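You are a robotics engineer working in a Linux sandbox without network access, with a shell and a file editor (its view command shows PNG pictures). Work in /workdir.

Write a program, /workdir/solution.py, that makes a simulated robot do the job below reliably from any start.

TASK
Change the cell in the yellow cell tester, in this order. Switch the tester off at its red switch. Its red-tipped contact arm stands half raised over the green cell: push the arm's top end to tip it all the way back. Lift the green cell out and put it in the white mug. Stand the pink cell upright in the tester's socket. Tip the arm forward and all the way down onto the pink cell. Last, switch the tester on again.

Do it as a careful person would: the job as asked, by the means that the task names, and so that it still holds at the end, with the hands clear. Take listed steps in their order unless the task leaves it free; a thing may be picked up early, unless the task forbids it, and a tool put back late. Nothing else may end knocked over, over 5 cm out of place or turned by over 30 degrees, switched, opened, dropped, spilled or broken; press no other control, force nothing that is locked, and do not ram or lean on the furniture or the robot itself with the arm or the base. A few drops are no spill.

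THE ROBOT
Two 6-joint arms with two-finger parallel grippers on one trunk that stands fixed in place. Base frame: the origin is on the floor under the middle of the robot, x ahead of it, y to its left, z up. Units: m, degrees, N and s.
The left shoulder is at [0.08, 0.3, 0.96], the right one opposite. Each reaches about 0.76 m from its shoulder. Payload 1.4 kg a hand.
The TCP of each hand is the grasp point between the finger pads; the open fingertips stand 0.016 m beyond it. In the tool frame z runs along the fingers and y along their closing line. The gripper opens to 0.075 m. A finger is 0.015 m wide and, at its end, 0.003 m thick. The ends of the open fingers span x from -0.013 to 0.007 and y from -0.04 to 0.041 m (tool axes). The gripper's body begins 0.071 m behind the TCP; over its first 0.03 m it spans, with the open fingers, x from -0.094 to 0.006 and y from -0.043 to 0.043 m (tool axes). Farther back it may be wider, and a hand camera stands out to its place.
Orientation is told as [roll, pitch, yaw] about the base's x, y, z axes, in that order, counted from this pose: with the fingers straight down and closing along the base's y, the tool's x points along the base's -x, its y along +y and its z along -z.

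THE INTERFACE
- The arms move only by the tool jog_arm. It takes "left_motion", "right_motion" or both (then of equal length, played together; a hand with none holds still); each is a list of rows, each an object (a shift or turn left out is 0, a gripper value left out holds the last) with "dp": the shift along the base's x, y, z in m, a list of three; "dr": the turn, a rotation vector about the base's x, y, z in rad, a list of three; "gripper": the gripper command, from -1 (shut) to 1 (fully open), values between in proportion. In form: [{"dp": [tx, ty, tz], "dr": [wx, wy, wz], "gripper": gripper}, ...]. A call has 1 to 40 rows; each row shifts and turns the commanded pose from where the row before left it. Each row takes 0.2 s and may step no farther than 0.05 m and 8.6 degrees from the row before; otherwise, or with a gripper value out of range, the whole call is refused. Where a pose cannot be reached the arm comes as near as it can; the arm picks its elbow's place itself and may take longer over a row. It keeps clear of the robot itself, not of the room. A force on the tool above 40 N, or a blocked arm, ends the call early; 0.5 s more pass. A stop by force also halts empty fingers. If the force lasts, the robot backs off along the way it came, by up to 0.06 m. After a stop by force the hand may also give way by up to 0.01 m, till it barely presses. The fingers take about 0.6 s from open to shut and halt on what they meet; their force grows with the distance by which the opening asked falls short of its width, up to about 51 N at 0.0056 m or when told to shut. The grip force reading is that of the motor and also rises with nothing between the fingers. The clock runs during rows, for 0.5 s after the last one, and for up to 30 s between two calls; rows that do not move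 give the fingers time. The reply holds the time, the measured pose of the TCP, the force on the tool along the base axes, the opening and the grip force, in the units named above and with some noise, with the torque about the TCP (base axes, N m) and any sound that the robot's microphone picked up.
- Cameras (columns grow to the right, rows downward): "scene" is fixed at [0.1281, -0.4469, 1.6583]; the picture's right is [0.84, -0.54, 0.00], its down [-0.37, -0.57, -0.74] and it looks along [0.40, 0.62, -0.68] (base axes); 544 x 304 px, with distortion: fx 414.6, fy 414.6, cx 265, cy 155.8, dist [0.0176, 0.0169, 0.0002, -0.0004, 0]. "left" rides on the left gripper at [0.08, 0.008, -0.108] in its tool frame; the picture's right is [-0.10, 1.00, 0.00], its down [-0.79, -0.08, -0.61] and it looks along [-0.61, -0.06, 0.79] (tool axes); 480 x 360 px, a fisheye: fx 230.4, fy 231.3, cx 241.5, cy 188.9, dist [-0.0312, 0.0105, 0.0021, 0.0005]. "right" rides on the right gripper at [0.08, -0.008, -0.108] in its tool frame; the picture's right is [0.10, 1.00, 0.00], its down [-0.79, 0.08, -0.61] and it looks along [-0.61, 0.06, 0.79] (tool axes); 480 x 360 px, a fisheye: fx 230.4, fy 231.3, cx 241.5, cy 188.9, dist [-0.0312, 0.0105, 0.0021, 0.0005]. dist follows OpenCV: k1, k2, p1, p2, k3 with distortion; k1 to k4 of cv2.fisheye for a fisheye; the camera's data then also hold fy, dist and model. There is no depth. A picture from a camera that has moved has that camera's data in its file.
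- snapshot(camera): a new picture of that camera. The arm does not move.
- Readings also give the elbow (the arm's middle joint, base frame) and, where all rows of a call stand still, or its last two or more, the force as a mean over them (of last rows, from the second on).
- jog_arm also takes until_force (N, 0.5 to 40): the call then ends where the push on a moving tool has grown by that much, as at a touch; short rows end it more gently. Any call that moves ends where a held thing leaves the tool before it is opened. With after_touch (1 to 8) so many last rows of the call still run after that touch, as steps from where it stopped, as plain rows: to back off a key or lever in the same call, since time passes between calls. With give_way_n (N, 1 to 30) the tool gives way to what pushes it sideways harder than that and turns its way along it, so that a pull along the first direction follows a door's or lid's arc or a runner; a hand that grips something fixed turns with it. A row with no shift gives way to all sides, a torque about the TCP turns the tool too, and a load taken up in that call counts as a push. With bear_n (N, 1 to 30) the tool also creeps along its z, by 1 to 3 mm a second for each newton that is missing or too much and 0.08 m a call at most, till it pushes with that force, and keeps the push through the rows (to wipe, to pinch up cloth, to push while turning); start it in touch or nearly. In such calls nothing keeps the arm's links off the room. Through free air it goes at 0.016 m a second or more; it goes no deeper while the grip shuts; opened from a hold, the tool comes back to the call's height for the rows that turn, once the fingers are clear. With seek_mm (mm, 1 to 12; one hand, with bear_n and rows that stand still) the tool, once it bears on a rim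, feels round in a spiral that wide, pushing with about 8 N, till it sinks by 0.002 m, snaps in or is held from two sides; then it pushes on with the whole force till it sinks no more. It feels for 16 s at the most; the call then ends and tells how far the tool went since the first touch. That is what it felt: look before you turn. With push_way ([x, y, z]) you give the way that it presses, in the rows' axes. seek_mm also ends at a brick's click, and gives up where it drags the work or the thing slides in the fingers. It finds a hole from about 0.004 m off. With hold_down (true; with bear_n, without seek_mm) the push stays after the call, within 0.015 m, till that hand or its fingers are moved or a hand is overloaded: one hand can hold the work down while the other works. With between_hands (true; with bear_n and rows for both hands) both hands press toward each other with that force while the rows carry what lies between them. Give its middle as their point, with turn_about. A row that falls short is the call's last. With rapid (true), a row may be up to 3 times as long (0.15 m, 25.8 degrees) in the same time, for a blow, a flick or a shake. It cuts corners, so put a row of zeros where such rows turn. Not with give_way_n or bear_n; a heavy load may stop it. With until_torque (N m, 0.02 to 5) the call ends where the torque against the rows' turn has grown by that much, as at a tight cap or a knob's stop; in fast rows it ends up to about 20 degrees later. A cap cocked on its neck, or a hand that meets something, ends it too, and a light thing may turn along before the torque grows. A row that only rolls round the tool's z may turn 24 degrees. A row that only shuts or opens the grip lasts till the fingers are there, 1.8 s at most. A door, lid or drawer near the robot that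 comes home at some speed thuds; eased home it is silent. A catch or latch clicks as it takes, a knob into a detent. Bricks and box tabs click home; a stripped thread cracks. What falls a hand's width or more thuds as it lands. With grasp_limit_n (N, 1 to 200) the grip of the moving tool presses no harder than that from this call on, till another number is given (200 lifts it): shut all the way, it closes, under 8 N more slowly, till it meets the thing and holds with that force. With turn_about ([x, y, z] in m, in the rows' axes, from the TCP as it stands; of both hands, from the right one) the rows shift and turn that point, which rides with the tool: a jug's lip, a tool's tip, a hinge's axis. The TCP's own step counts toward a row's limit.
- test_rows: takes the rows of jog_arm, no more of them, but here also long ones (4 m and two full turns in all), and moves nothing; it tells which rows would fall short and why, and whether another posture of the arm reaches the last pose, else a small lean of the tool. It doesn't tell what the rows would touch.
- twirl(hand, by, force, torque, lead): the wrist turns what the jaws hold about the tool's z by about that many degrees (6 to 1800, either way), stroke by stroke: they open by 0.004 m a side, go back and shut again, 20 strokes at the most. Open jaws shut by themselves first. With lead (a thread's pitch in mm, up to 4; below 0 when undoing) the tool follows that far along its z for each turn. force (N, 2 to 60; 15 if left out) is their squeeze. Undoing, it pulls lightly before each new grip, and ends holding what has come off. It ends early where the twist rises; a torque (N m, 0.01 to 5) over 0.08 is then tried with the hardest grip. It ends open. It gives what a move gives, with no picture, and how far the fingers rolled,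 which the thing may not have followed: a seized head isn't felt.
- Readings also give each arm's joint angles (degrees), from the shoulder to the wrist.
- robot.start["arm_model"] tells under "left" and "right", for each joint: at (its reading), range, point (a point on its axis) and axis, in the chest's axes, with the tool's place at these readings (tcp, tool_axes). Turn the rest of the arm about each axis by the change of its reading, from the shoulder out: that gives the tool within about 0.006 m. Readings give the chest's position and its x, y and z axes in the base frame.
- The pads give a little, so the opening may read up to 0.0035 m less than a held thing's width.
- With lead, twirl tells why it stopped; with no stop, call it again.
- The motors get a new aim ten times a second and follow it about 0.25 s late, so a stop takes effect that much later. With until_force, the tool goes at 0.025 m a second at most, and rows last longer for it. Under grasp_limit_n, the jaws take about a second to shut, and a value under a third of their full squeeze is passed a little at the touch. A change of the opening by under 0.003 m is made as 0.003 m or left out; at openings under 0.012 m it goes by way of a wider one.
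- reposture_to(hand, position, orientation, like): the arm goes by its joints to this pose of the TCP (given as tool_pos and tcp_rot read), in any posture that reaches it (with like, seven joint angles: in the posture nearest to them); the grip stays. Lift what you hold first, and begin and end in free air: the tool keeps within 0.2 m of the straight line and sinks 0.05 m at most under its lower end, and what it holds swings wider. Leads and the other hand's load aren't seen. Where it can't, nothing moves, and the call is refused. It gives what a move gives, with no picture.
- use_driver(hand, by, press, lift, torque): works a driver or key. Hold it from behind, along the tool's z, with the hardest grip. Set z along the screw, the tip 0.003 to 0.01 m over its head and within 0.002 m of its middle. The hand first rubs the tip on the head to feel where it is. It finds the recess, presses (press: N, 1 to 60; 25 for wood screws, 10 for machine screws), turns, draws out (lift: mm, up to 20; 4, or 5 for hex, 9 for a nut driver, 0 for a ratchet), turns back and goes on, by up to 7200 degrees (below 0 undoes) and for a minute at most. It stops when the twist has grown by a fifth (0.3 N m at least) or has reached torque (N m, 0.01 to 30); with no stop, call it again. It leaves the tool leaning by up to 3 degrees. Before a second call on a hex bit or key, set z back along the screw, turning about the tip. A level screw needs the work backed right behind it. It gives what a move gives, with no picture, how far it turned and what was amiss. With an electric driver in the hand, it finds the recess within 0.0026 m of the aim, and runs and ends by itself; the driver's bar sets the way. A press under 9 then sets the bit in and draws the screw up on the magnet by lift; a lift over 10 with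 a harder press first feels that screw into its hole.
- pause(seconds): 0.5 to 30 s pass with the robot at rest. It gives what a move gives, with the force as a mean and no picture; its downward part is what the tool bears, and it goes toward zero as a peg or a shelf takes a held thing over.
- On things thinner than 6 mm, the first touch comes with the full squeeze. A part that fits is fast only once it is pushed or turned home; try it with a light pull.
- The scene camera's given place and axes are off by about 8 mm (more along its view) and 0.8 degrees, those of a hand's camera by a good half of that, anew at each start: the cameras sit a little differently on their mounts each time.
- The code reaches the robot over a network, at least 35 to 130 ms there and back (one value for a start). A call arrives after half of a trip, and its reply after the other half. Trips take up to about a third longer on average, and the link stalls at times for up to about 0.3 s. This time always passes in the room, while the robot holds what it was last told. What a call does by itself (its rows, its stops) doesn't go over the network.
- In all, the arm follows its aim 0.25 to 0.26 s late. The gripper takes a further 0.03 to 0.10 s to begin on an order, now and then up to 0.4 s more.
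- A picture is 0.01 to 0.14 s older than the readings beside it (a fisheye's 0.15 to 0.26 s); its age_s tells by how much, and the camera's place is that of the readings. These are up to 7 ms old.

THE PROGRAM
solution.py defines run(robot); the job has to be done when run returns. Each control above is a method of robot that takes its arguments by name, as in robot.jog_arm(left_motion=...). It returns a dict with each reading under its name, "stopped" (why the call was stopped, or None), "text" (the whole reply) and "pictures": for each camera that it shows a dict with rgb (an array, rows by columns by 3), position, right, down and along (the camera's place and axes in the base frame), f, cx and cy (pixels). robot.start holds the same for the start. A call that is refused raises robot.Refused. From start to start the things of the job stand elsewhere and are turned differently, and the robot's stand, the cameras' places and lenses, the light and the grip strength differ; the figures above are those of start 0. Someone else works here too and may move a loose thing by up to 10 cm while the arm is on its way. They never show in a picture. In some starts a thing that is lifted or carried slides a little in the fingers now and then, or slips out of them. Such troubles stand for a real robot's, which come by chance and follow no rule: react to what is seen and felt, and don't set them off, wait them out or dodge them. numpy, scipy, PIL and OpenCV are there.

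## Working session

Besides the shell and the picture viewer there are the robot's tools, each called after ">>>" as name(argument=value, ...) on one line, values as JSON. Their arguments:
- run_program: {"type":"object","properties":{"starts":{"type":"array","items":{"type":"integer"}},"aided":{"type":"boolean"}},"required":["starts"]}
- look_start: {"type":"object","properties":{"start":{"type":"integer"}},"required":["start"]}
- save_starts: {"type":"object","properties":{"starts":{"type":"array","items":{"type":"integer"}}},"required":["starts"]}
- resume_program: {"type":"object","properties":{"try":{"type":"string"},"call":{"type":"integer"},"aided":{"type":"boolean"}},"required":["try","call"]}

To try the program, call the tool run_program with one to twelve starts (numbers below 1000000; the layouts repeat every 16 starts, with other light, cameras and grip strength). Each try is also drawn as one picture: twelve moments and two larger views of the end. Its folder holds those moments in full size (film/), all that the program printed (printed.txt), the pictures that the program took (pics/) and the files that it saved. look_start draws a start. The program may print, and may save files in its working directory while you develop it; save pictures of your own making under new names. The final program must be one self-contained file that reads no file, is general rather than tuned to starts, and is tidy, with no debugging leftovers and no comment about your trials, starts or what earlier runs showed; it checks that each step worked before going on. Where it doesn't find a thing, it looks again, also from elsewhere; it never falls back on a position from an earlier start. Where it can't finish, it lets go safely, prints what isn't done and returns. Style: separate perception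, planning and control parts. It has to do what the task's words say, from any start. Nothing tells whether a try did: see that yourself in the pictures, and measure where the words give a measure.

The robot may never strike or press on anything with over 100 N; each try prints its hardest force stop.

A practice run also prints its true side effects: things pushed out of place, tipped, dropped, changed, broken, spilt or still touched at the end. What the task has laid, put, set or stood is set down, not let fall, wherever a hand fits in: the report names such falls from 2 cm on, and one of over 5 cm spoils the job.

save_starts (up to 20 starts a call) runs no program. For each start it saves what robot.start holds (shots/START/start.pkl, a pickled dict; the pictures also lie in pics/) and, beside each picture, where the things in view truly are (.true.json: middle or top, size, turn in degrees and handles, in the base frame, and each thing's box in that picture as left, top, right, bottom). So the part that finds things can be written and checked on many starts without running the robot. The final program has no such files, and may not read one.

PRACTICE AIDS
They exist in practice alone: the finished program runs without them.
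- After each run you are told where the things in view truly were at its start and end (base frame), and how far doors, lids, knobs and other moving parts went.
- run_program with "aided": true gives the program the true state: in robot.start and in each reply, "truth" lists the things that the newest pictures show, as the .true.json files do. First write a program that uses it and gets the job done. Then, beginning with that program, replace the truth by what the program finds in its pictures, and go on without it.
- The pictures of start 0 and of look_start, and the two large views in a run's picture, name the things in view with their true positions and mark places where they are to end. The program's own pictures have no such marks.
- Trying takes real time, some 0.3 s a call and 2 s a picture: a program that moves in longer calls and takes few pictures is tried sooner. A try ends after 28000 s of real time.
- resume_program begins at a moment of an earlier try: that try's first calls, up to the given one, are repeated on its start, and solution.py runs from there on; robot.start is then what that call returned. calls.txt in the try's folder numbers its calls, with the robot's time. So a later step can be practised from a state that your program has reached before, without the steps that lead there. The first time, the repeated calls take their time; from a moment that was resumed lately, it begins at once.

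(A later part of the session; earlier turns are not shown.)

```bash
cd /workdir && cat src/b_perception.py
```

```text
# ---------------------------------------------------------------------------------- perception

GAMMA = 1.8  # outlines are located in roughly linear light, where blur does not shift them
ANY_EDGE = np.zeros(3)
EDGE_TINT = {  # RGB weights under which a thing is brighter than what surrounds it
    "yellow": np.array([0.5, 0.5, -1]), "black": -np.ones(3) / 3, "white": np.ones(3) / 3,
    "red": X - Y, "pink": X - Y, "green": Y - X}
HUES = {  # hue, its tolerance, least saturation
    "yellow": (44, 14, 0.58), "red": (4, 14, 0.55), "pink": (337, 18, 0.3),
    "green": (150, 24, 0.45), "blue": (228, 16, 0.62), "cyan": (180, 25, 0.15),
    "greenish": (150, 30, 0.2), "mat": (208, 16, 0.2)}
WORKSPACE = np.array([(-0.25, -0.4), (0.15, 0.5)])  # where things are looked for

Part = namedtuple("Part", "points tint convex", defaults=(None, True))
Part.__doc__ = "A solid in a picture. Without a tint it only hides what lies behind it."
Fit = namedtuple("Fit", "values agreeing share")


def worth(fit):
    return fit.agreeing * fit.share ** 2


class View:
    """A picture of a hand's fisheye camera, and the place that it is believed to be taken from."""

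    def __init__(self, picture):
        rgb = picture["rgb"].astype(np.float32)
        self.light = 255 * (rgb / 255) ** GAMMA
        self.focal = np.array([picture["f"], picture["fy"]])
        self.centre = np.array([picture["cx"], picture["cy"]])
        self.lens = np.r_[picture["dist"][::-1], 1]
        self.pose = frame(picture["position"],
                          squared_up(np.c_[picture["right"], picture["down"], picture["along"]]))
        height, width = rgb.shape[:2]
        rows, columns = np.mgrid[:height, :width]
        self.hidden = np.ones((height, width), np.uint8)
        off_axis = np.hypot(columns - self.centre[0], rows - self.centre[1]) / self.focal[0]
        self.hidden[3:-3, 3:-3] = off_axis[3:-3, 3:-3] > 1.0
        gripper_grey = rgb[-50:-10, width // 2 - 50:width // 2 + 50].mean((0, 1)) + 2
        balanced = rgb * (gripper_grey.mean() / gripper_grey) / 255
        self.hsv = cv2.cvtColor(cv2.GaussianBlur(balanced, (0, 0), 0.7), cv2.COLOR_RGB2HSV)

    def local(self, points):
        return (points - self.pose[:3, 3]) @ self.pose[:3, :3]

    def project(self, points):
        p = self.local(points)
        radius = np.hypot(p[..., 0], p[..., 1]) + 1e-12
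        angle = np.arctan2(radius, p[..., 2])
        scale = angle * np.polyval(self.lens, angle ** 2) / radius
        return p[..., :2] * scale[..., None] * self.focal + self.centre

    def ray(self, pixels):
        flat = (np.asarray(pixels, float) - self.centre) / self.focal
        angle = bent = np.linalg.norm(flat, axis=-1, keepdims=True)
        for _ in range(5):
            angle = bent / np.polyval(self.lens, angle ** 2)
        return np.concatenate([unit(flat) * np.sin(angle), np.cos(angle)], -1) @ self.pose[:3, :3].T

    def likeness(self, colour):
        """How much each pixel looks like a colour, from 0 to 1."""
        hue, saturation, value = np.moveaxis(self.hsv, -1, 0)
        if colour == "mug":
            return np.clip((0.32 - saturation) / 0.08, 0, 1) * np.clip((value - 0.25) / 0.08, 0, 1)
        middle, tolerance, least = HUES[colour]
        off = np.abs((hue - middle + 180) % 360 - 180)
        return (np.clip((tolerance - off) / 6 + 0.5, 0, 1) * np.clip((value - 0.08) / 0.06, 0, 1)
                * np.clip((saturation - least) / 0.12 + 0.5, 0, 1))

    def only(self, colour):
        """The same view, white where it shows a colour and black elsewhere."""
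        view = copy.copy(self)
        view.light = cv2.GaussianBlur(np.dstack([60 * self.likeness(colour)] * 3), (0, 0), 0.8)
        return view

    def outline(self, part):
        """The corners of a part's outline (as indices), and the pixels along each of its sides."""
        p = self.local(part.points)
        axis = unit(p.mean(0))
        across = unit(np.cross(axis, [0.01, 1, 0.02]))
        flat = np.c_[p @ across, p @ np.cross(axis, across)] / np.maximum(p @ axis, 1e-3)[:, None]
        flat = flat.astype(np.float32)
        if part.convex:
            corners = cv2.convexHull(flat, returnPoints=False).ravel()
        else:
            corners = np.arange(len(p))[::1 if cv2.contourArea(flat, True) > 0 else -1]
        start, end = part.points[corners], part.points[np.roll(corners, -1)]
        along = np.linspace(0, 1, 9)[:, None]
        return corners, self.project(start[:, None] + along * (end - start)[:, None])

    def cover(self, part, mask, margin=2):
        """Paint a part into a mask."""
        if (self.local(part.points)[:, 2] > 0).any():
            polygon = np.round(self.outline(part)[1].reshape(-1, 2)).astype(np.int32)
            cv2.fillPoly(mask, [polygon], 1)
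            if margin:
                cv2.polylines(mask, [polygon], True, 1, 2 * margin)
        return mask

    def behind(self, parts):
        """The same view, in which these parts hide what they cover."""
        view = copy.copy(self)
        view.hidden = self.hidden.copy()
        for part in parts:
            view.cover(part, view.hidden)
        return view


def look_up(image, pixels):
    index = np.clip(np.round(pixels).astype(int), 0, np.array(image.shape[1::-1]) - 1)
    return image[index[..., 1], index[..., 0]]


class Edges:
    """Points on the visible outlines of parts (listed front to back), each matched with an edge."""

    def __init__(self, view, parts, reach, spacing=3.5):
        self.view = view
        hidden, samples, first = view.hidden.copy(), [np.zeros((0, 6))], 0
        for part in parts:
            if part.tint is not None:
                samples.append(self._sample(part, hidden, spacing) + [first, first, 0, 0, 0, 0])
            view.cover(part, hidden)
            first += len(part.points)
        samples = np.vstack(samples)
        self.start, self.end = samples[:, :2].T.astype(int)
        self.along, tints = samples[:, 2:3], samples[:, 3:]
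        pixels = self._pixels(parts)
        tangent = unit(self._pixels(parts, 0.01) - pixels)
        self.normal = np.c_[tangent[:, 1], -tangent[:, 0]]
        offset, self.weight = self._search(pixels, tangent, tints, reach)
        self.found = pixels + offset[:, None] * self.normal
        points = np.vstack([part.points for part in parts])[self.start]
        self.leeway = np.maximum(1, 0.0005 * view.focal[0] / np.linalg.norm(view.local(points), axis=1))

    def _sample(self, part, hidden, spacing):
        corners, sides = self.view.outline(part)
        steps = np.diff(sides, axis=1)
        length = np.r_[0, np.cumsum(np.linalg.norm(steps, axis=2))]
        place = np.interp(np.arange(spacing / 2, length[-1], spacing), length,
                          np.arange(len(length)) / steps.shape[1])
        side = np.minimum(place.astype(int), len(corners) - 1)
        start, end, along = corners[side], np.roll(corners, -1)[side], (place - side)[:, None]
        pixels = self.view.project(part.points[start] * (1 - along) + part.points[end] * along)
        keep = look_up(hidden, pixels) == 0
        sharp = (unit(steps[:, 0]) * np.roll(unit(steps[:, -1]), 1, 0)).sum(1) < 0.8
        if part.convex and sharp.any():
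            keep &= np.linalg.norm(pixels[:, None] - sides[sharp, 0], axis=2).min(1) > 2
        return np.c_[start, end, along, np.tile(part.tint, (len(side), 1))][keep]

    def _pixels(self, parts, ahead=0.0):
        points, along = np.vstack([part.points for part in parts]), self.along + ahead
        return self.view.project(points[self.start] * (1 - along) + points[self.end] * along)

    def _search(self, pixels, tangent, tints, reach):
        if not len(pixels):
            return np.zeros(0), np.zeros(0)
        offsets = np.arange(-reach - 1.5, reach + 1.6, 0.5)
        line = pixels[:, None] + offsets[:, None] * self.normal[:, None]
        profile = np.mean([cv2.remap(self.view.light, (line + s * tangent[:, None]).astype("f4"),
                                     None, cv2.INTER_LINEAR) for s in (-1.3, 0, 1.3)], axis=0)
        drop = (profile[:, :-4] + profile[:, 1:-3] - profile[:, 3:-1] - profile[:, 4:]) / 3
        drop = np.where(tints.any(1)[:, None], np.einsum("nsc,nc->ns", drop, tints),
                        np.linalg.norm(drop, axis=2) / np.sqrt(3))
        before, here, after, offsets = drop[:, :-2], drop[:, 1:-1], drop[:, 2:], offsets[3:-3]
        merit = (here >= before) * (here > after) * here * np.exp(-0.8 * (offsets / reach) ** 2)
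        best = np.arange(len(pixels)), merit.argmax(1)
        bend = np.minimum(before[best] - 2 * here[best] + after[best], -1e-6)
        grain = 0.25 * np.sqrt(profile.mean((1, 2)) + 4)
        weight = np.clip(here[best] / grain - 1, 0, 2) / 2 * (merit[best] > 0)
        offset = offsets[best[1]] + 0.25 * (before[best] - after[best]) / bend
        return np.where(weight > 0, offset, 0), weight

    def misfit(self, parts):
        return ((self._pixels(parts) - self.found) * self.normal).sum(1)


def fit_outlines(views, shape, spread, reaches=(6, 4, 3, 2, 2), start=None):
    """The values (about 0, within spread) for which shape(values) best matches the views' edges."""
    stiffness = np.asarray(spread, float) ** -2
    values = np.zeros(len(spread)) if start is None else np.array(start, float)
    for reach in reaches:
        edges = [Edges(view, shape(values), reach) for view in views]
        weight = np.concatenate([e.weight for e in edges])
        misfit, *probed = [np.concatenate([e.misfit(parts) for e in edges]) for parts in
                           map(shape, np.vstack([values, values + 1e-5 * np.eye(len(values))]))]
        slope = (np.array(probed) - misfit) / 1e-5
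        step = np.zeros(len(values))
        for scale in (reach / 2, reach / 3, reach / 4, reach / 4):
            pull = slope * weight / (1 + ((misfit + step @ slope) / scale) ** 2) ** 2
            step = -np.linalg.solve(pull @ slope.T + np.diag(stiffness),
                                    pull @ misfit + stiffness * values)
        values = values + step
    leeway = np.concatenate([e.leeway for e in edges])
    agreeing = int(((weight > 0) & (np.abs(misfit + step @ slope) < leeway)).sum())
    return Fit(values, agreeing, agreeing / max(len(weight), 1))


def moved(parts, pose):
    return [part._replace(points=carry(pose, part.points)) for part in parts]


def hand_parts(tool, opening):
    """The solids of a hand, for hiding what lies behind them."""
    fingers = [Part(f, None, False) for f in both_fingers(FINGER_OUTLINE, opening)]
    return moved(fingers + [Part(PALM)], tool)


def tester_parts(bench, contact):
    yellow, black = EDGE_TINT["yellow"], EDGE_TINT["black"]
    seated = [Part(drum(CELL_RADIUS, (SOCKET_TOP, SOCKET_FLOOR + CELL_LENGTH)), EDGE_TINT[colour])
              for colour, foot in bench.things.items() if is_seated(foot)]
    return [Part(LEVER.at(bench.lever)), Part(LABEL, -yellow), Part(DISPLAY, -yellow),
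            Part(WEDGE, yellow), Part(CONTACT.at(contact), EDGE_TINT["red"]), *seated,
            Part(COLLAR, black), Part(POST, black), Part(CASE, yellow)]


def fit_mount(views, told):
    """The camera's true place on its hand, from the outlines of the open fingers."""
    fingers = [Part(f, ANY_EDGE, False) for f in both_fingers(FINGER_OUTLINE, WIDE_OPEN)]
    for view in views:
        view.pose = told
        view.cover(Part(PALM), view.hidden, margin=24)

    def shape(twist):
        return moved(fingers, told @ inverse(nudged(told, twist)))

    spread, best = np.array([0.004, 0.004, 0.008]), Fit(np.zeros(6), 0, 0)
    starts = box(*[np.arange(-3, 4) * 0.005] * 2, np.arange(-3, 4) * 0.009)
    for start in sorted(starts, key=lambda s: np.linalg.norm(s / spread)):
        fit = fit_outlines(views, shape, np.r_[spread, [0.004] * 3], (8, 6, 4, 3, 2, 2),
                           np.r_[start, 0, 0, 0])
        best = max(best, fit, key=worth)
        if best.share > 0.84:
            break
    return nudged(told, best.values), best.share > 0.72


def fit_hand(view, tool, bench, spread=(0.004, 0.02), reaches=(7, 5, 3, 2, 2)):
    """The true pose of a hand that is believed to be at tool, from its view of the tester."""
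    def shape(values):
        return moved(tester_parts(bench, bench.contact + values[6]),
                     tool @ inverse(nudged(tool, values[:6])))

    fit = fit_outlines([view], shape, np.r_[np.repeat(spread, 3), 2.0], reaches)
    return fit._replace(values=nudged(tool, fit.values[:6]))


def track_tester(view, tool, bench):
    """As fit_hand, but with ever wider tries till one fits well. None if none does."""
    best, believed = fit_hand(view, tool, bench), view.pose
    for x, y in itertools.product((0, 0.009, -0.009, 0.018, -0.018), (0, 0.009, -0.009)):
        if best.share > 0.8:
            break
        guess = tool @ frame((x, y, 0))
        view.pose = guess @ inverse(tool) @ believed
        best = max(best, fit_hand(view, guess, bench, (0.008, 0.025), (14, 10, 7, 5, 3, 2, 2)), key=worth)
    view.pose = believed
    return best if best.share > 0.65 and worth(best) > 30 else None


def search_tester(view, tool, bench):
    """As fit_hand, but wherever the tester stands in the view. None if it is not there."""
    yellow = ((view.likeness("yellow") > 0.5) & (view.hidden == 0)).astype(np.uint8)
    yellow = cv2.morphologyEx(yellow, cv2.MORPH_CLOSE, np.ones((5, 5), np.uint8))
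    contours = cv2.findContours(yellow, cv2.RETR_EXTERNAL, cv2.CHAIN_APPROX_SIMPLE)[0]
    believed, mount, best = view.pose, inverse(tool) @ view.pose, Fit(None, 0, 0)
    middle = np.vstack([WEDGE, CASE]).mean(0)
    for contour in sorted(contours, key=cv2.contourArea, reverse=True)[:3]:
        blob = cv2.fillConvexPoly(np.zeros_like(yellow), cv2.convexHull(contour), 1) > view.hidden
        if blob.sum() < 400:
            break
        for heading in (0, -8, 8, -18, 18, -30, 30):
            view.pose = frame(rotation=turn(Z * np.radians(heading))) @ believed
            sight = view.ray(np.argwhere(blob).mean(0)[::-1])
            view.pose[:3, 3] = middle - 0.3 * sight
            for _ in range(4):
                model = view.cover(Part(np.vstack([WEDGE, CASE])), np.zeros_like(yellow), 0)
                seen = np.argwhere(model > view.hidden)
                if len(seen):
                    line = middle - view.pose[:3, 3]
                    swing = turn_onto(view.ray(seen.mean(0)[::-1]), sight)
                    view.pose[:3, 3] = middle - swing @ line * np.sqrt(len(seen) / blob.sum())
            fit = fit_hand(view, view.pose @ inverse(mount), bench, (0.03, 0.08),
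                           (10, 8, 6, 5, 4, 3, 2, 2))
            best = max(best, fit, key=worth)
            if best.share > 0.8:
                break
        if best.share > 0.8:
            break
    view.pose = believed
    return best if best.agreeing >= 60 and best.share >= 0.55 else None


def colour_share(view, likeness, points):
    """The mean likeness at the visible ones of each row of points, and the share that is visible."""
    pixels = view.project(points)
    visible = look_up(view.hidden, pixels) == 0
    return ((look_up(likeness, pixels) * visible).sum(-1) / np.maximum(visible.sum(-1), 1),
            visible.mean(-1))


def search_upright(view, colour, radius, height, spots, in_sight):
    """Of the spots, the one where an upright cylinder stands out most by its colour, and how much."""
    likeness = view.likeness(colour)
    side = unit(np.cross(spots - view.pose[:3, 3], Z))[:, None]
    ahead = np.cross(Z, side)
    gap = 0.004 + 0.1 * radius

    def score(pattern):
        points = spots[:, None] + pattern[:, :1] * side + pattern[:, 1:2] * ahead + pattern[:, 2:] * Z
        return colour_share(view, likeness, points)

    levels = np.linspace(0.05, 0.9, 6) * height
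    inside, visible = score(np.vstack([box(np.array([-0.6, 0, 0.6]) * radius, [0], levels),
                                       [(0, -radius, 0.08 * height)]]))
    outside, _ = score(np.vstack([box((-radius - gap, radius + gap), [0], levels),
                                  box((-radius / 2, 0, radius / 2), [radius], [height + gap]),
                                  box((-radius / 2, 0, radius / 2), [-radius], [-gap])]))
    merit = (inside - outside) * np.minimum(visible / in_sight, 1)
    return spots[merit.argmax()], merit.max()


def fit_solid(views, colour, placed, spread, hiding=(), start=None):
    """Fit the solid placed(values): first to the patch of its colour, then closely to any edge."""
    def shape(tint):
        return lambda values: [*hiding, Part(placed(values), tint)]

    rough = fit_outlines([view.only(colour) for view in views], shape(EDGE_TINT["white"]), spread,
                         (7, 5, 3), start)
    fine = fit_outlines(views, shape(ANY_EDGE), spread, (1.5, 1.5), rough.values)
    return fine._replace(share=min(fine.share, 0.5 + rough.share))


def find_upright(view, colour, near=None):
    """The fit of the pose in which the mug or a cell stands on the bench, or None."""
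    solid, pitch = (MUG, 0.008) if colour == "mug" else (CELL_WRAP, 0.004)

    def fit_at(spot):
        in_front = np.linalg.norm(view.pose[:2, 3]) < np.linalg.norm(view.pose[:2, 3] - spot[:2])
        fit = fit_solid([view], colour, lambda shift: solid + spot + shift, (0.008, 0.008, 0.002),
                        [Part(np.vstack([WEDGE, CASE]))] * int(in_front))
        return fit._replace(values=frame(spot + fit.values))

    if near is None:
        spots = box(*[np.arange(low, high, pitch) for low, high in WORKSPACE.T], [0])
    else:
        near = near[:3, 3] * [1, 1, 0]
        spots = near + box(*[np.arange(-0.024, 0.025, pitch / 2)] * 2, [0])
    spot, merit = search_upright(view, colour, solid[:, 0].max(), solid[:, 2].max(), spots,
                                 0.7 if near is None else 0.3)
    if merit < (0.5 if near is None else 0.25):
        return None
    fit = max(map(fit_at, [spot] if near is None else [spot, near]), key=worth)
    return fit if fit.share > 0.65 and fit.agreeing > 12 else None


def find_lying(view, colour, near=None):
    """The fit of the pose in which a fallen cell lies on the bench or on the tester, or None."""
    patches = ((view.likeness(colour) > 0.5) & (view.hidden == 0)).astype(np.uint8)
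    _, _, stats, centres = cv2.connectedComponentsWithStats(patches)
    camera, best = view.pose[:3, 3], Fit(None, 0, 0)
    supports = ((0, *WORKSPACE), (CASE_TOP, CASE.min(0)[:2], CASE.max(0)[:2]))
    headings = np.arange(6) * np.pi / 6 if near is None else [np.arctan2(near[1, 2], near[0, 2])]
    for centre, (level, low, high) in itertools.product(centres[1:][stats[1:, -1] > 50], supports):
        sight = view.ray(centre)
        middle = camera + sight * (level + CELL_RADIUS - camera[2]) / min(sight[2], -1e-3)
        if (middle[:2] < low).any() or (middle[:2] > high).any():
            continue
        for heading in headings:
            def foot(values):
                return lying(middle + values[:3], heading + values[3])

            fit = fit_solid([view], colour, lambda v: carry(foot(v), CELL_WRAP), (0.01, 0.01, 0.002, 0.3))
            best = max(best, fit._replace(values=foot(fit.values)), key=worth)
    return best if best.share > 0.7 and best.agreeing > 12 else None


def fit_held(views, colour, tool, load, hiding=()):
    """The pose in the tool frame of a cell's foot, which was at load but may have slid; or None."""
    def foot(values):
        return frame(values[:3], turn(np.r_[values[3:], 0])) @ load

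    best = Fit(None, 0, 0)
    for swing, slide in itertools.product((0, 0.2, -0.2, 0.4, -0.4), (0, 0.006, -0.006, 0.012, -0.012)):
        start = np.r_[-slide * load[:3, 2], 0, swing]
        fit = fit_solid(views, colour, lambda v: carry(tool @ foot(v), CELL_WRAP),
                        (0.006, 0.0015, 0.006, 0.03, 0.15), hiding, start)
        best = max(best, fit, key=worth)
        if best.share > 0.88:
            break
    return foot(best.values) if best.share > 0.65 and best.agreeing > 20 else None


def socket_holds(view, colour):
    """Whether a cell of that colour stands in the socket; None if the place is hidden."""
    points = box((-0.003, 0.003), (-0.003, 0.003), np.linspace(0.08, 0.105, 6))
    share, visible = colour_share(view, view.likeness(colour), points)
    return bool(share > 0.4) if visible > 0.3 else None


def mug_holds(view, mug, colour):
    """Whether a view from above shows a cell of that colour inside the mug."""
    mouth = Part(carry(mug, drum(MUG_RADIUS - MUG_WALL, [MUG_HEIGHT])))
    inside = view.cover(mouth, np.zeros_like(view.hidden), 0) > view.hidden
    return view.likeness(colour)[inside].sum() > 40


def find_thing(views, name):
    """The pose of a loose thing's foot, wherever the views show it; or None."""
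    handled = name in ("green", "pink")
    if handled and any(socket_holds(view, name) for view in views):
        return SEATED

    def merit(fit):
        axis = carry(fit.values, np.linspace(0.1, 0.9, 9)[:, None] * CELL_LENGTH * Z)
        return worth(fit) * sum(np.prod(colour_share(v, v.likeness(name), axis)) for v in views)

    fits = [find(view, name) for view in views for find in (find_upright, find_lying)[:1 + handled]]
    return max(filter(None, fits), key=merit, default=Fit(None, 0, 0)).values


def bare_spots(views):
    """The spots on the front strip of the bench round which the views show nothing but its mat."""
    spots = box((-0.125, -0.1), np.arange(-0.36, 0.37, 0.04), [0])
    patches = spots[:, None] + np.vstack([drum(radius, [0], 20) for radius in (0.008, 0.02, 0.032)])
    return spots[np.max([np.prod(colour_share(v, v.likeness("mat"), patches), 0) for v in views], 0) > 0.95]


def find_angle(views, part, angles):
    """The angle at which a red hinged part stands, or None."""
    radii = np.linspace(0.3, 0.95, 9) * part.shape[:, 0].min()
    points = np.array([carry(part.pose(a), box(radii, (-0.003, 0.003), [0])) for a in angles])
    shares, visible = np.array([colour_share(v, v.likeness("red"), points) for v in views]).swapaxes(0, 1)
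    merit = (shares * visible).sum(0) / np.maximum(visible.sum(0), 0.6)
    if merit.max() < 0.55:
        return None
    rough = np.median(angles[merit > merit.max() - 0.03])
    fit = fit_outlines(views, lambda v: [Part(part.at(rough + v[0]), EDGE_TINT["red"])], [6.0],
                       (4, 3, 2, 2))
    return rough + fit.values[0] if fit.agreeing > 8 else None


def display_is_lit(view):
    """Whether the tester's display shows figures; None if it is hidden."""
    points = carry(PANEL, MM * box(np.linspace(26, 40, 12), np.linspace(-50, 4, 40), [0.5]))
    bright = (view.likeness("cyan") * (view.hsv[..., 2] > 0.4)).astype(np.float32)
    share, visible = colour_share(view, bright, points)
    return share > 0.08 if visible > 0.6 else None
```

```bash
cd /workdir && cat src/c_planning.py src/d_control.py
```

```text
# ------------------------------------------------------------------------------------ planning

ELBOW, STRETCHED = 2, np.radians(27)
LEVERAGE = np.array([0.55, 0.55, 0.4, 0.25, 0.25, 0.25])  # metres of travel for a radian of a joint
ROOMY = 0.018


class Linkage:
    """An arm's joints. Its true tool pose in the work frame is base @ reading @ wrist."""

    def __init__(self, start, side):
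        model = start["arm_model"][side]
        chest = frame(start["chest position"], np.transpose(start["chest axes"]))
        self.used = np.linalg.norm(model["axis"], axis=1) > 0.5
        self.rest = np.radians(model["at"])[self.used]
        self.low, self.high = np.radians(model["range"])[self.used].T
        self.points = carry(chest, model["point"])[self.used]
        self.axes = unit(np.array(model["axis"])[self.used] @ chest[:3, :3].T)
        self.rest_tool = chest @ frame(model["tcp"], squared_up(np.transpose(model["tool_axes"])))
        self.base, self.wrist = np.eye(4), np.eye(4)

    def forward(self, joints, point=np.zeros(3)):
        """The tool's pose, and how a point of the tool shifts and turns with each joint."""
        pose, points, axes = self.base, [], []
        for on_axis, axis, angle in zip(self.points, self.axes, joints - self.rest):
            points.append(carry(pose, on_axis))
            axes.append(pose[:3, :3] @ axis)
            rotation = turn(axis * angle)
            pose = pose @ frame(on_axis - rotation @ on_axis, rotation)
        tool = pose @ self.rest_tool @ self.wrist
        return tool, np.c_[np.cross(axes, carry(tool, point) - points), axes].T

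    def tool(self, joints):
        return self.forward(joints)[0]

    def reading(self, joints):
        return inverse(self.base) @ self.tool(joints) @ inverse(self.wrist)

    def solve(self, goal, joints):
        """The joints that give a tool pose, starting from the given ones; None if out of reach."""
        weight = np.repeat([1, 0.2], 3)
        for _ in range(30):
            tool, jacobian = self.forward(joints)
            gap, jacobian = pose_gap(goal, tool) * weight, jacobian * weight[:, None]
            if np.linalg.norm(gap) < 2e-5:
                return joints
            step = np.linalg.solve(jacobian.T @ jacobian + 2e-5 * np.eye(6), jacobian.T @ gap)
            joints = np.clip(joints + step / max(1, np.abs(step).max() / 0.35), self.low, self.high)
        return None

    def slack(self, goal):
        """How many degrees the joints stay from their ends at a pose; below 0 if out of reach."""
        joints = self.solve(goal, self.rest)
        if joints is None:
            return -1.0
        return np.degrees(min(*(joints - self.low), *(self.high - joints), joints[ELBOW] - STRETCHED))

    def calibrate(self, joints, tool):
        """Take note that these joints truly give this tool pose."""
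        believed = self.tool(joints)
        self.base = shifted(self.base, tool[:3, 3] - believed[:3, 3])
        self.wrist = frame(rotation=squared_up(self.wrist[:3, :3] @ believed[:3, :3].T @ tool[:3, :3]))

    def heading_to(self, point):
        x, y, _ = point - carry(self.base, self.points[0])
        return np.degrees(np.arctan2(y, x))


def spaced(low, high, pitch):
    return np.linspace(low, high, int((high - low) / pitch) + 2)


def finger_cloud(opening):
    z, far, thick = FINGER_SECTIONS.T
    finger = np.vstack([
        box(spaced(np.interp(level, z, far), FINGER_NEAR, 0.004 + 0.12 * (z[-1] - level)),
            (0, np.interp(level, z, thick)), [level])
        for level in z[-1] - np.linspace(0, 1, 19) ** 1.4 * np.ptp(z)])
    return np.vstack(both_fingers(finger, opening))


def hand_cloud(opening, mount, load=None):
    """Points all over a hand and the cell that it holds, in the tool frame."""
    (x0, y0, z0), (x1, y1, z1) = PALM.min(0), PALM.max(0)
    camera = mount[:3, 3] - 0.009 * mount[:3, 2]
    solids = [finger_cloud(opening), box(spaced(x0, x1, 0.015), spaced(y0, y1, 0.015), (z0, z1)),
              drum(MOTOR_RADIUS, np.linspace(*MOTOR_SPAN, 6), 12) + MOTOR_AXIS,
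              camera + CAMERA_RADIUS * unit(box(*[(-1, 0, 1)] * 3)),
              np.linspace(camera, [x1, 0, camera[2] - 0.012], 8)]
    if load is not None:
        solids.append(carry(load, drum(CELL_RADIUS, np.linspace(0, CELL_LENGTH, 8), 10)))
    return np.vstack(solids)


def faces(solid, swell=0.0):
    return np.unique(ConvexHull(solid).equations.round(5), axis=0) - [0, 0, 0, swell]


def distance(points, planes):
    """How far points are at least from a convex solid; below 0 inside it."""
    return (points @ planes[:, :3].T + planes[:, 3]).max(-1)


class Obstacles:
    """The bench and what stands on it, but for the things that the hand is meant to touch."""

    def __init__(self, bench, hands, but=()):
        solids = {"wedge": WEDGE, "case": CASE, "nut": SWITCH_NUT, "collar": COLLAR, "post": POST,
                  "lever": LEVER.at(bench.lever), "contact": CONTACT.at(bench.contact),
                  **{name: carry(foot, SOLIDS[name]) for name, foot in bench.things.items()}}
        self.solids = [faces(solid) for name, solid in solids.items() if name not in but]
        self.solids += [faces(hand, 0.025) for hand in hands] + [np.array([[0, 0, 1.0, 0]])]

    def room(self, tool, cloud):
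        points = carry(tool, cloud)
        return min(distance(points, planes).min() for planes in self.solids)


def plan_route(linkage, start, goal, cloud, obstacles):
    """Joint positions that lead round the obstacles from the joints start to the joints goal."""
    ends = [linkage.tool(joints) for joints in (start, goal)]
    end_room = [obstacles.room(tool, cloud) for tool in ends]

    def tightness(path):
        worst = 0.0
        for a, b in zip([start, *path], path):
            for joints in np.linspace(a, b, int(np.linalg.norm((b - a) * LEVERAGE) / 0.015) + 2):
                tool = linkage.tool(joints)
                wanted = min(ROOMY, *(room + 0.25 * np.linalg.norm(tool[:3, 3] - end[:3, 3]) - MM
                                      for room, end in zip(end_room, ends)))
                worst = max(worst, wanted - obstacles.room(tool, cloud))
        return worst

    def detours():
        yield [goal]
        for size, (up, back) in itertools.product((0.04, 0.08, 0.13), ((1, 0), (0.7, 0.7), (0.2, 1))):
            leave, arrive = (linkage.solve(shifted(tool, size * (up * Z - back * X)), joints)
                             for tool, joints in zip(ends, (start, goal)))
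            for vias in ([leave], [arrive], [leave, arrive]):
                if all(via is not None for via in vias):
                    yield vias + [goal]

    best, least = None, ROOMY / 2
    for path in detours():
        tight = tightness(path)
        if tight < least:
            best, least = path, tight
        if tight <= 0:
            break
    if best is None:
        raise Setback("there is no free way for the hand")
    return best


def rate(linkage, poses, cloud, obstacles, roomy=ROOMY):
    """How well a hand can take up poses: at best 2, and None if it cannot."""
    room = min(obstacles.room(tool, cloud) for tool in poses)
    slack = min(linkage.slack(tool) for tool in poses) if room > 0.002 else -1
    return min(room / roomy, 1) + min(slack / 12, 1) if slack > 1 else None


def best_of(options, rating):
    """Of (cost, option) pairs, the option whose rating exceeds its cost by most."""
    best, merit = None, -np.inf
    for cost, option in sorted(options, key=lambda pair: pair[0]):
        if 2 - cost <= merit:
            break
        value = rating(option)
        if value is not None and value - cost > merit:
            best, merit = option, value - cost
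    if best is None:
        raise Setback("no hand can get there")
    return best


def stances(heading, pitch, swing=30, cost=0.0, roll=0):
    """Tool axes round a preferred heading and pitch, each with a cost."""
    return [(cost + abs(h) / 80 + abs(p - pitch) / 50, aim(heading + h, p, roll))
            for h in range(-swing, swing + 1, 10) for p in range(20, 91, 5)]


def lookout(target, rotation, mount, reach, aside=0.0):
    """The tool pose whose camera has a target in the clear, short of the fingertips or aside."""
    sight = unit(np.array([-0.27, aside, 1]))
    return frame(target - rotation @ (mount[:3, 3] + reach * sight), rotation)


def touching(part, angle, radius, rotation, way):
    """The pose in which shut fingertips that come along way just meet a hinged part."""
    tool = frame(part.point(angle, radius) - rotation @ FINGERTIP, rotation)
    backs = np.arange(0.04, 0, -0.0005)
    points = carry(tool, finger_cloud(0)) - backs[:, None, None] * way
    meets = distance(points, faces(part.at(angle))).min(1) < 0
    return shifted(tool, -backs[meets.argmax() if meets.any() else -1] * way)


def stroke(part, start, end, radius, rotation, straight=False):
    """The poses in which shut fingertips run up to a hinged part and push it from start to end."""
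    angles = np.linspace(start, end, int(abs(end - start) / 15) + 2)
    ways = [np.sign(end - start) * part.rise(angles.mean() if straight else a) for a in angles]
    poses = [touching(part, a, radius, rotation, way) for a, way in zip(angles, ways)]
    return [shifted(poses[0], -0.009 * ways[0]), *poses], ways[-1]


def lowest_in_mug(mug, rotation, cloud, margin=0.0025):
    """The lowest pose, straight down from above, for a hand that brings a cell into the mug."""
    points, ahead = cloud @ rotation.T, unit(rotation[:3, 2] * [1, 1, 0])
    offsets = np.arange(-0.01, 0.025, 0.001)[:, None] * ahead
    radius = np.linalg.norm((points + offsets[:, None])[..., :2], axis=2)
    over_rim = np.abs(radius - MUG_RADIUS + MUG_WALL / 2) < MUG_WALL / 2 + margin
    bottom = np.where(over_rim, MUG_HEIGHT + margin / 2, MUG_FLOOR)
    heights = (bottom - points[:, 2]).max(1)
    middle = int(np.median(np.flatnonzero(heights < heights.min() + 0.0005)))
    return frame(mug[:3, 3] * [1, 1, 0] + offsets[middle] + heights[middle] * Z, rotation)

# ------------------------------------------------------------------------------------- control

FAST, SLOW, CREEP = 0.2, 0.08, 0.035  # m/s
FRICTION = np.radians([0.38, 0.8, 0.5, 0.45, 0.4, 0.4])  # how far a joint trails its aim, at first
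BACKLASH = np.radians([0.14, 0.02, 0.02, 0.02, 0.02, 0.02])  # how far it trails its motor
SLIP = np.radians([0.4, 0.15, 0.15, 0.15, 0.15, 0.15])  # how unsure a small step of a joint is
REVERSAL = np.radians(0.08)
STILL = {"dp": [0, 0, 0]}


def within(across, height, angle):
    """A tolerance for a pose, from millimetres and degrees."""
    return np.r_[MM * np.array([across, across, height]), np.radians([angle] * 3)]


class Arm:
    """Drives one soft arm: each joint is led by as much as it has been found to trail."""

    def __init__(self, robot, side):
        self.robot, self.side = robot, side
        self.linkage = Linkage(robot.start, side)
        self.mount = None
        self.holds, self.load = None, None  # a held cell's colour, and its foot in the tool frame
        self.lead = np.array([-FRICTION, FRICTION])
        self.joints = self.linkage.rest
        self.read(robot.start)
        self.aim, self.command = self.motors, self.linkage.reading(self.motors)

    @property
    def tool(self):
        return self.linkage.tool(self.joints)

    def cloud(self, opening=None):
        return hand_cloud(self.opening if opening is None else opening, self.mount, self.load)

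    def read(self, reply):
        def value(name):
            return np.array(reply[f"{self.side}_{name}"])

        rotation = Rotation.from_euler("xyz", value("tcp_rot"), degrees=True).as_matrix()
        tool = self.linkage.base @ frame(value("tool_pos"), rotation @ FINGERS_DOWN) @ self.linkage.wrist
        rough = np.radians(value("joint angles"))[self.linkage.used]
        fine = self.linkage.solve(tool, rough)
        self.motors = rough if fine is None else fine
        self.joints = np.clip(self.joints, self.motors - BACKLASH, self.motors + BACKLASH)
        self.opening = float(value("opening"))
        self.force = self.linkage.base[:3, :3] @ value("wrist_force")

    def jog(self, rows, **options):
        for first in range(0, len(rows), 40):
            reply = self.robot.jog_arm(**{f"{self.side}_motion": rows[first:first + 40]}, **options)
            self.read(reply)
            if reply["stopped"] or any("out of reach" in key for key in reply):
                self.aim, self.command = self.motors, self.linkage.reading(self.motors)
                raise Setback(f"the {self.side} arm was stopped ({reply['stopped'] or 'out of reach'})")

    def send(self, aims):
        rows = []
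        for self.aim in aims:
            pose = self.linkage.reading(self.aim)
            gap, self.command = pose_gap(pose, self.command), pose
            count = int(max(np.linalg.norm(gap[:3]) / 0.045, np.linalg.norm(gap[3:]) / 0.14)) + 1
            rows += [{"dp": (gap[:3] / count).tolist(), "dr": (gap[3:] / count).tolist()}] * count
        self.jog(rows + [STILL])

    def grip(self, opening, force=25):
        if abs(opening - self.opening) > 0.0015:
            self.jog([{"gripper": 2 * opening / WIDE_OPEN - 1}] + [STILL] * (1 if force > 8 else 6),
                     grasp_limit_n=force)

    def follow(self, path, speed, free=True):
        """Go through joint positions. Where the way is free, learn from where the joints end."""
        path = np.array([self.joints, *path])
        length = np.r_[0, np.cumsum(np.linalg.norm(np.diff(path, axis=0) * LEVERAGE, axis=1))]
        time = np.linspace(0, 1, int(1.5 * length[-1] / (0.2 * speed)) + 2)
        places = length[-1] * time ** 2 * (3 - 2 * time)
        steps = np.array([np.interp(places, length, joint) for joint in path.T]).T
        way, turning, aims = np.zeros(6), self.joints, []
        for before, after in zip(steps, steps[1:]):
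            way = np.clip(way + (after - before) / REVERSAL, -1, 1)
            turning = np.where((after - before) * (before - turning) < 0, before, turning)
            aims.append(after + ((1 - way) * self.lead[0] + (1 + way) * self.lead[1]) / 2)
        self.joints = turning  # a joint takes up its backlash from where it last turns back
        self.send(aims)
        if free:
            short = np.clip(path[-1] - self.joints, -0.02, 0.02)
            self.lead += 0.6 * short * np.clip([0.6 - 0.4 * way, 0.6 + 0.4 * way], 0, 1)

    def joints_for(self, goal, near=None):
        joints = self.linkage.solve(goal, self.joints if near is None else near)
        if joints is None:
            raise Setback(f"a pose is out of the {self.side} arm's reach")
        return joints

    def slide(self, poses, speed=SLOW, free=True):
        """Move the tool through poses along straight lines."""
        path, start = [self.joints], self.tool
        for goal in poses:
            gap = pose_gap(goal, start)
            for part in np.linspace(0, 1, int(np.linalg.norm(gap[:3]) / 0.012) + 2)[1:, None] * gap:
                pose = frame(start[:3, 3] + part[:3], turn(part[3:]) @ start[:3, :3])
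                path.append(self.joints_for(pose, path[-1]))
            start = goal
        self.follow(path[1:], speed, free)

    def settle(self, goal, tolerance, point=np.zeros(3)):
        """Bring a point of the tool within tolerance, each time by the joints that promise most."""
        lead = self.lead.copy()  # what small steps teach does not hold for long ones
        for _ in range(7):
            tool, jacobian = self.linkage.forward(self.joints, point)
            gap = pose_gap(goal @ frame(point), tool @ frame(point)) / tolerance
            if np.abs(gap).max() < 1:
                break
            options = []
            for chosen in list(itertools.product((0, 1), repeat=6))[1:]:
                effect = jacobian / tolerance[:, None] * chosen
                step = np.linalg.solve(effect.T @ effect + 100 * np.eye(6), effect.T @ gap)
                options.append((np.sum((gap - effect @ step) ** 2) + np.sum((effect * SLIP) ** 2), step))
            self.follow([self.joints + min(options, key=lambda option: option[0])[1]], CREEP)
        self.lead = lead

    def press(self, goal, way, most):
        """Push on along way till the tool is at the goal, stalls there or bears most newtons more."""
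        target, force, before = self.joints_for(goal), self.force, np.inf
        for _ in range(8):
            gap = pose_gap(goal, self.tool)[:3]
            short = gap @ way
            if short < 0.0015 or before - 0.0003 < short < 0.004 or (force - self.force) @ way > most:
                return
            before = short
            self.send([self.aim + (target - self.joints) * min(0.8, 0.005 / np.linalg.norm(gap))])

    def rise(self):
        """Get out from among things, upward as far as the arm reaches."""
        for shift in (0.07 * Z, 0.04 * Z - 0.02 * X, -0.03 * X):
            if self.linkage.slack(shifted(self.tool, shift)) > 0:
                return self.slide([shifted(self.tool, shift)], free=False)
```

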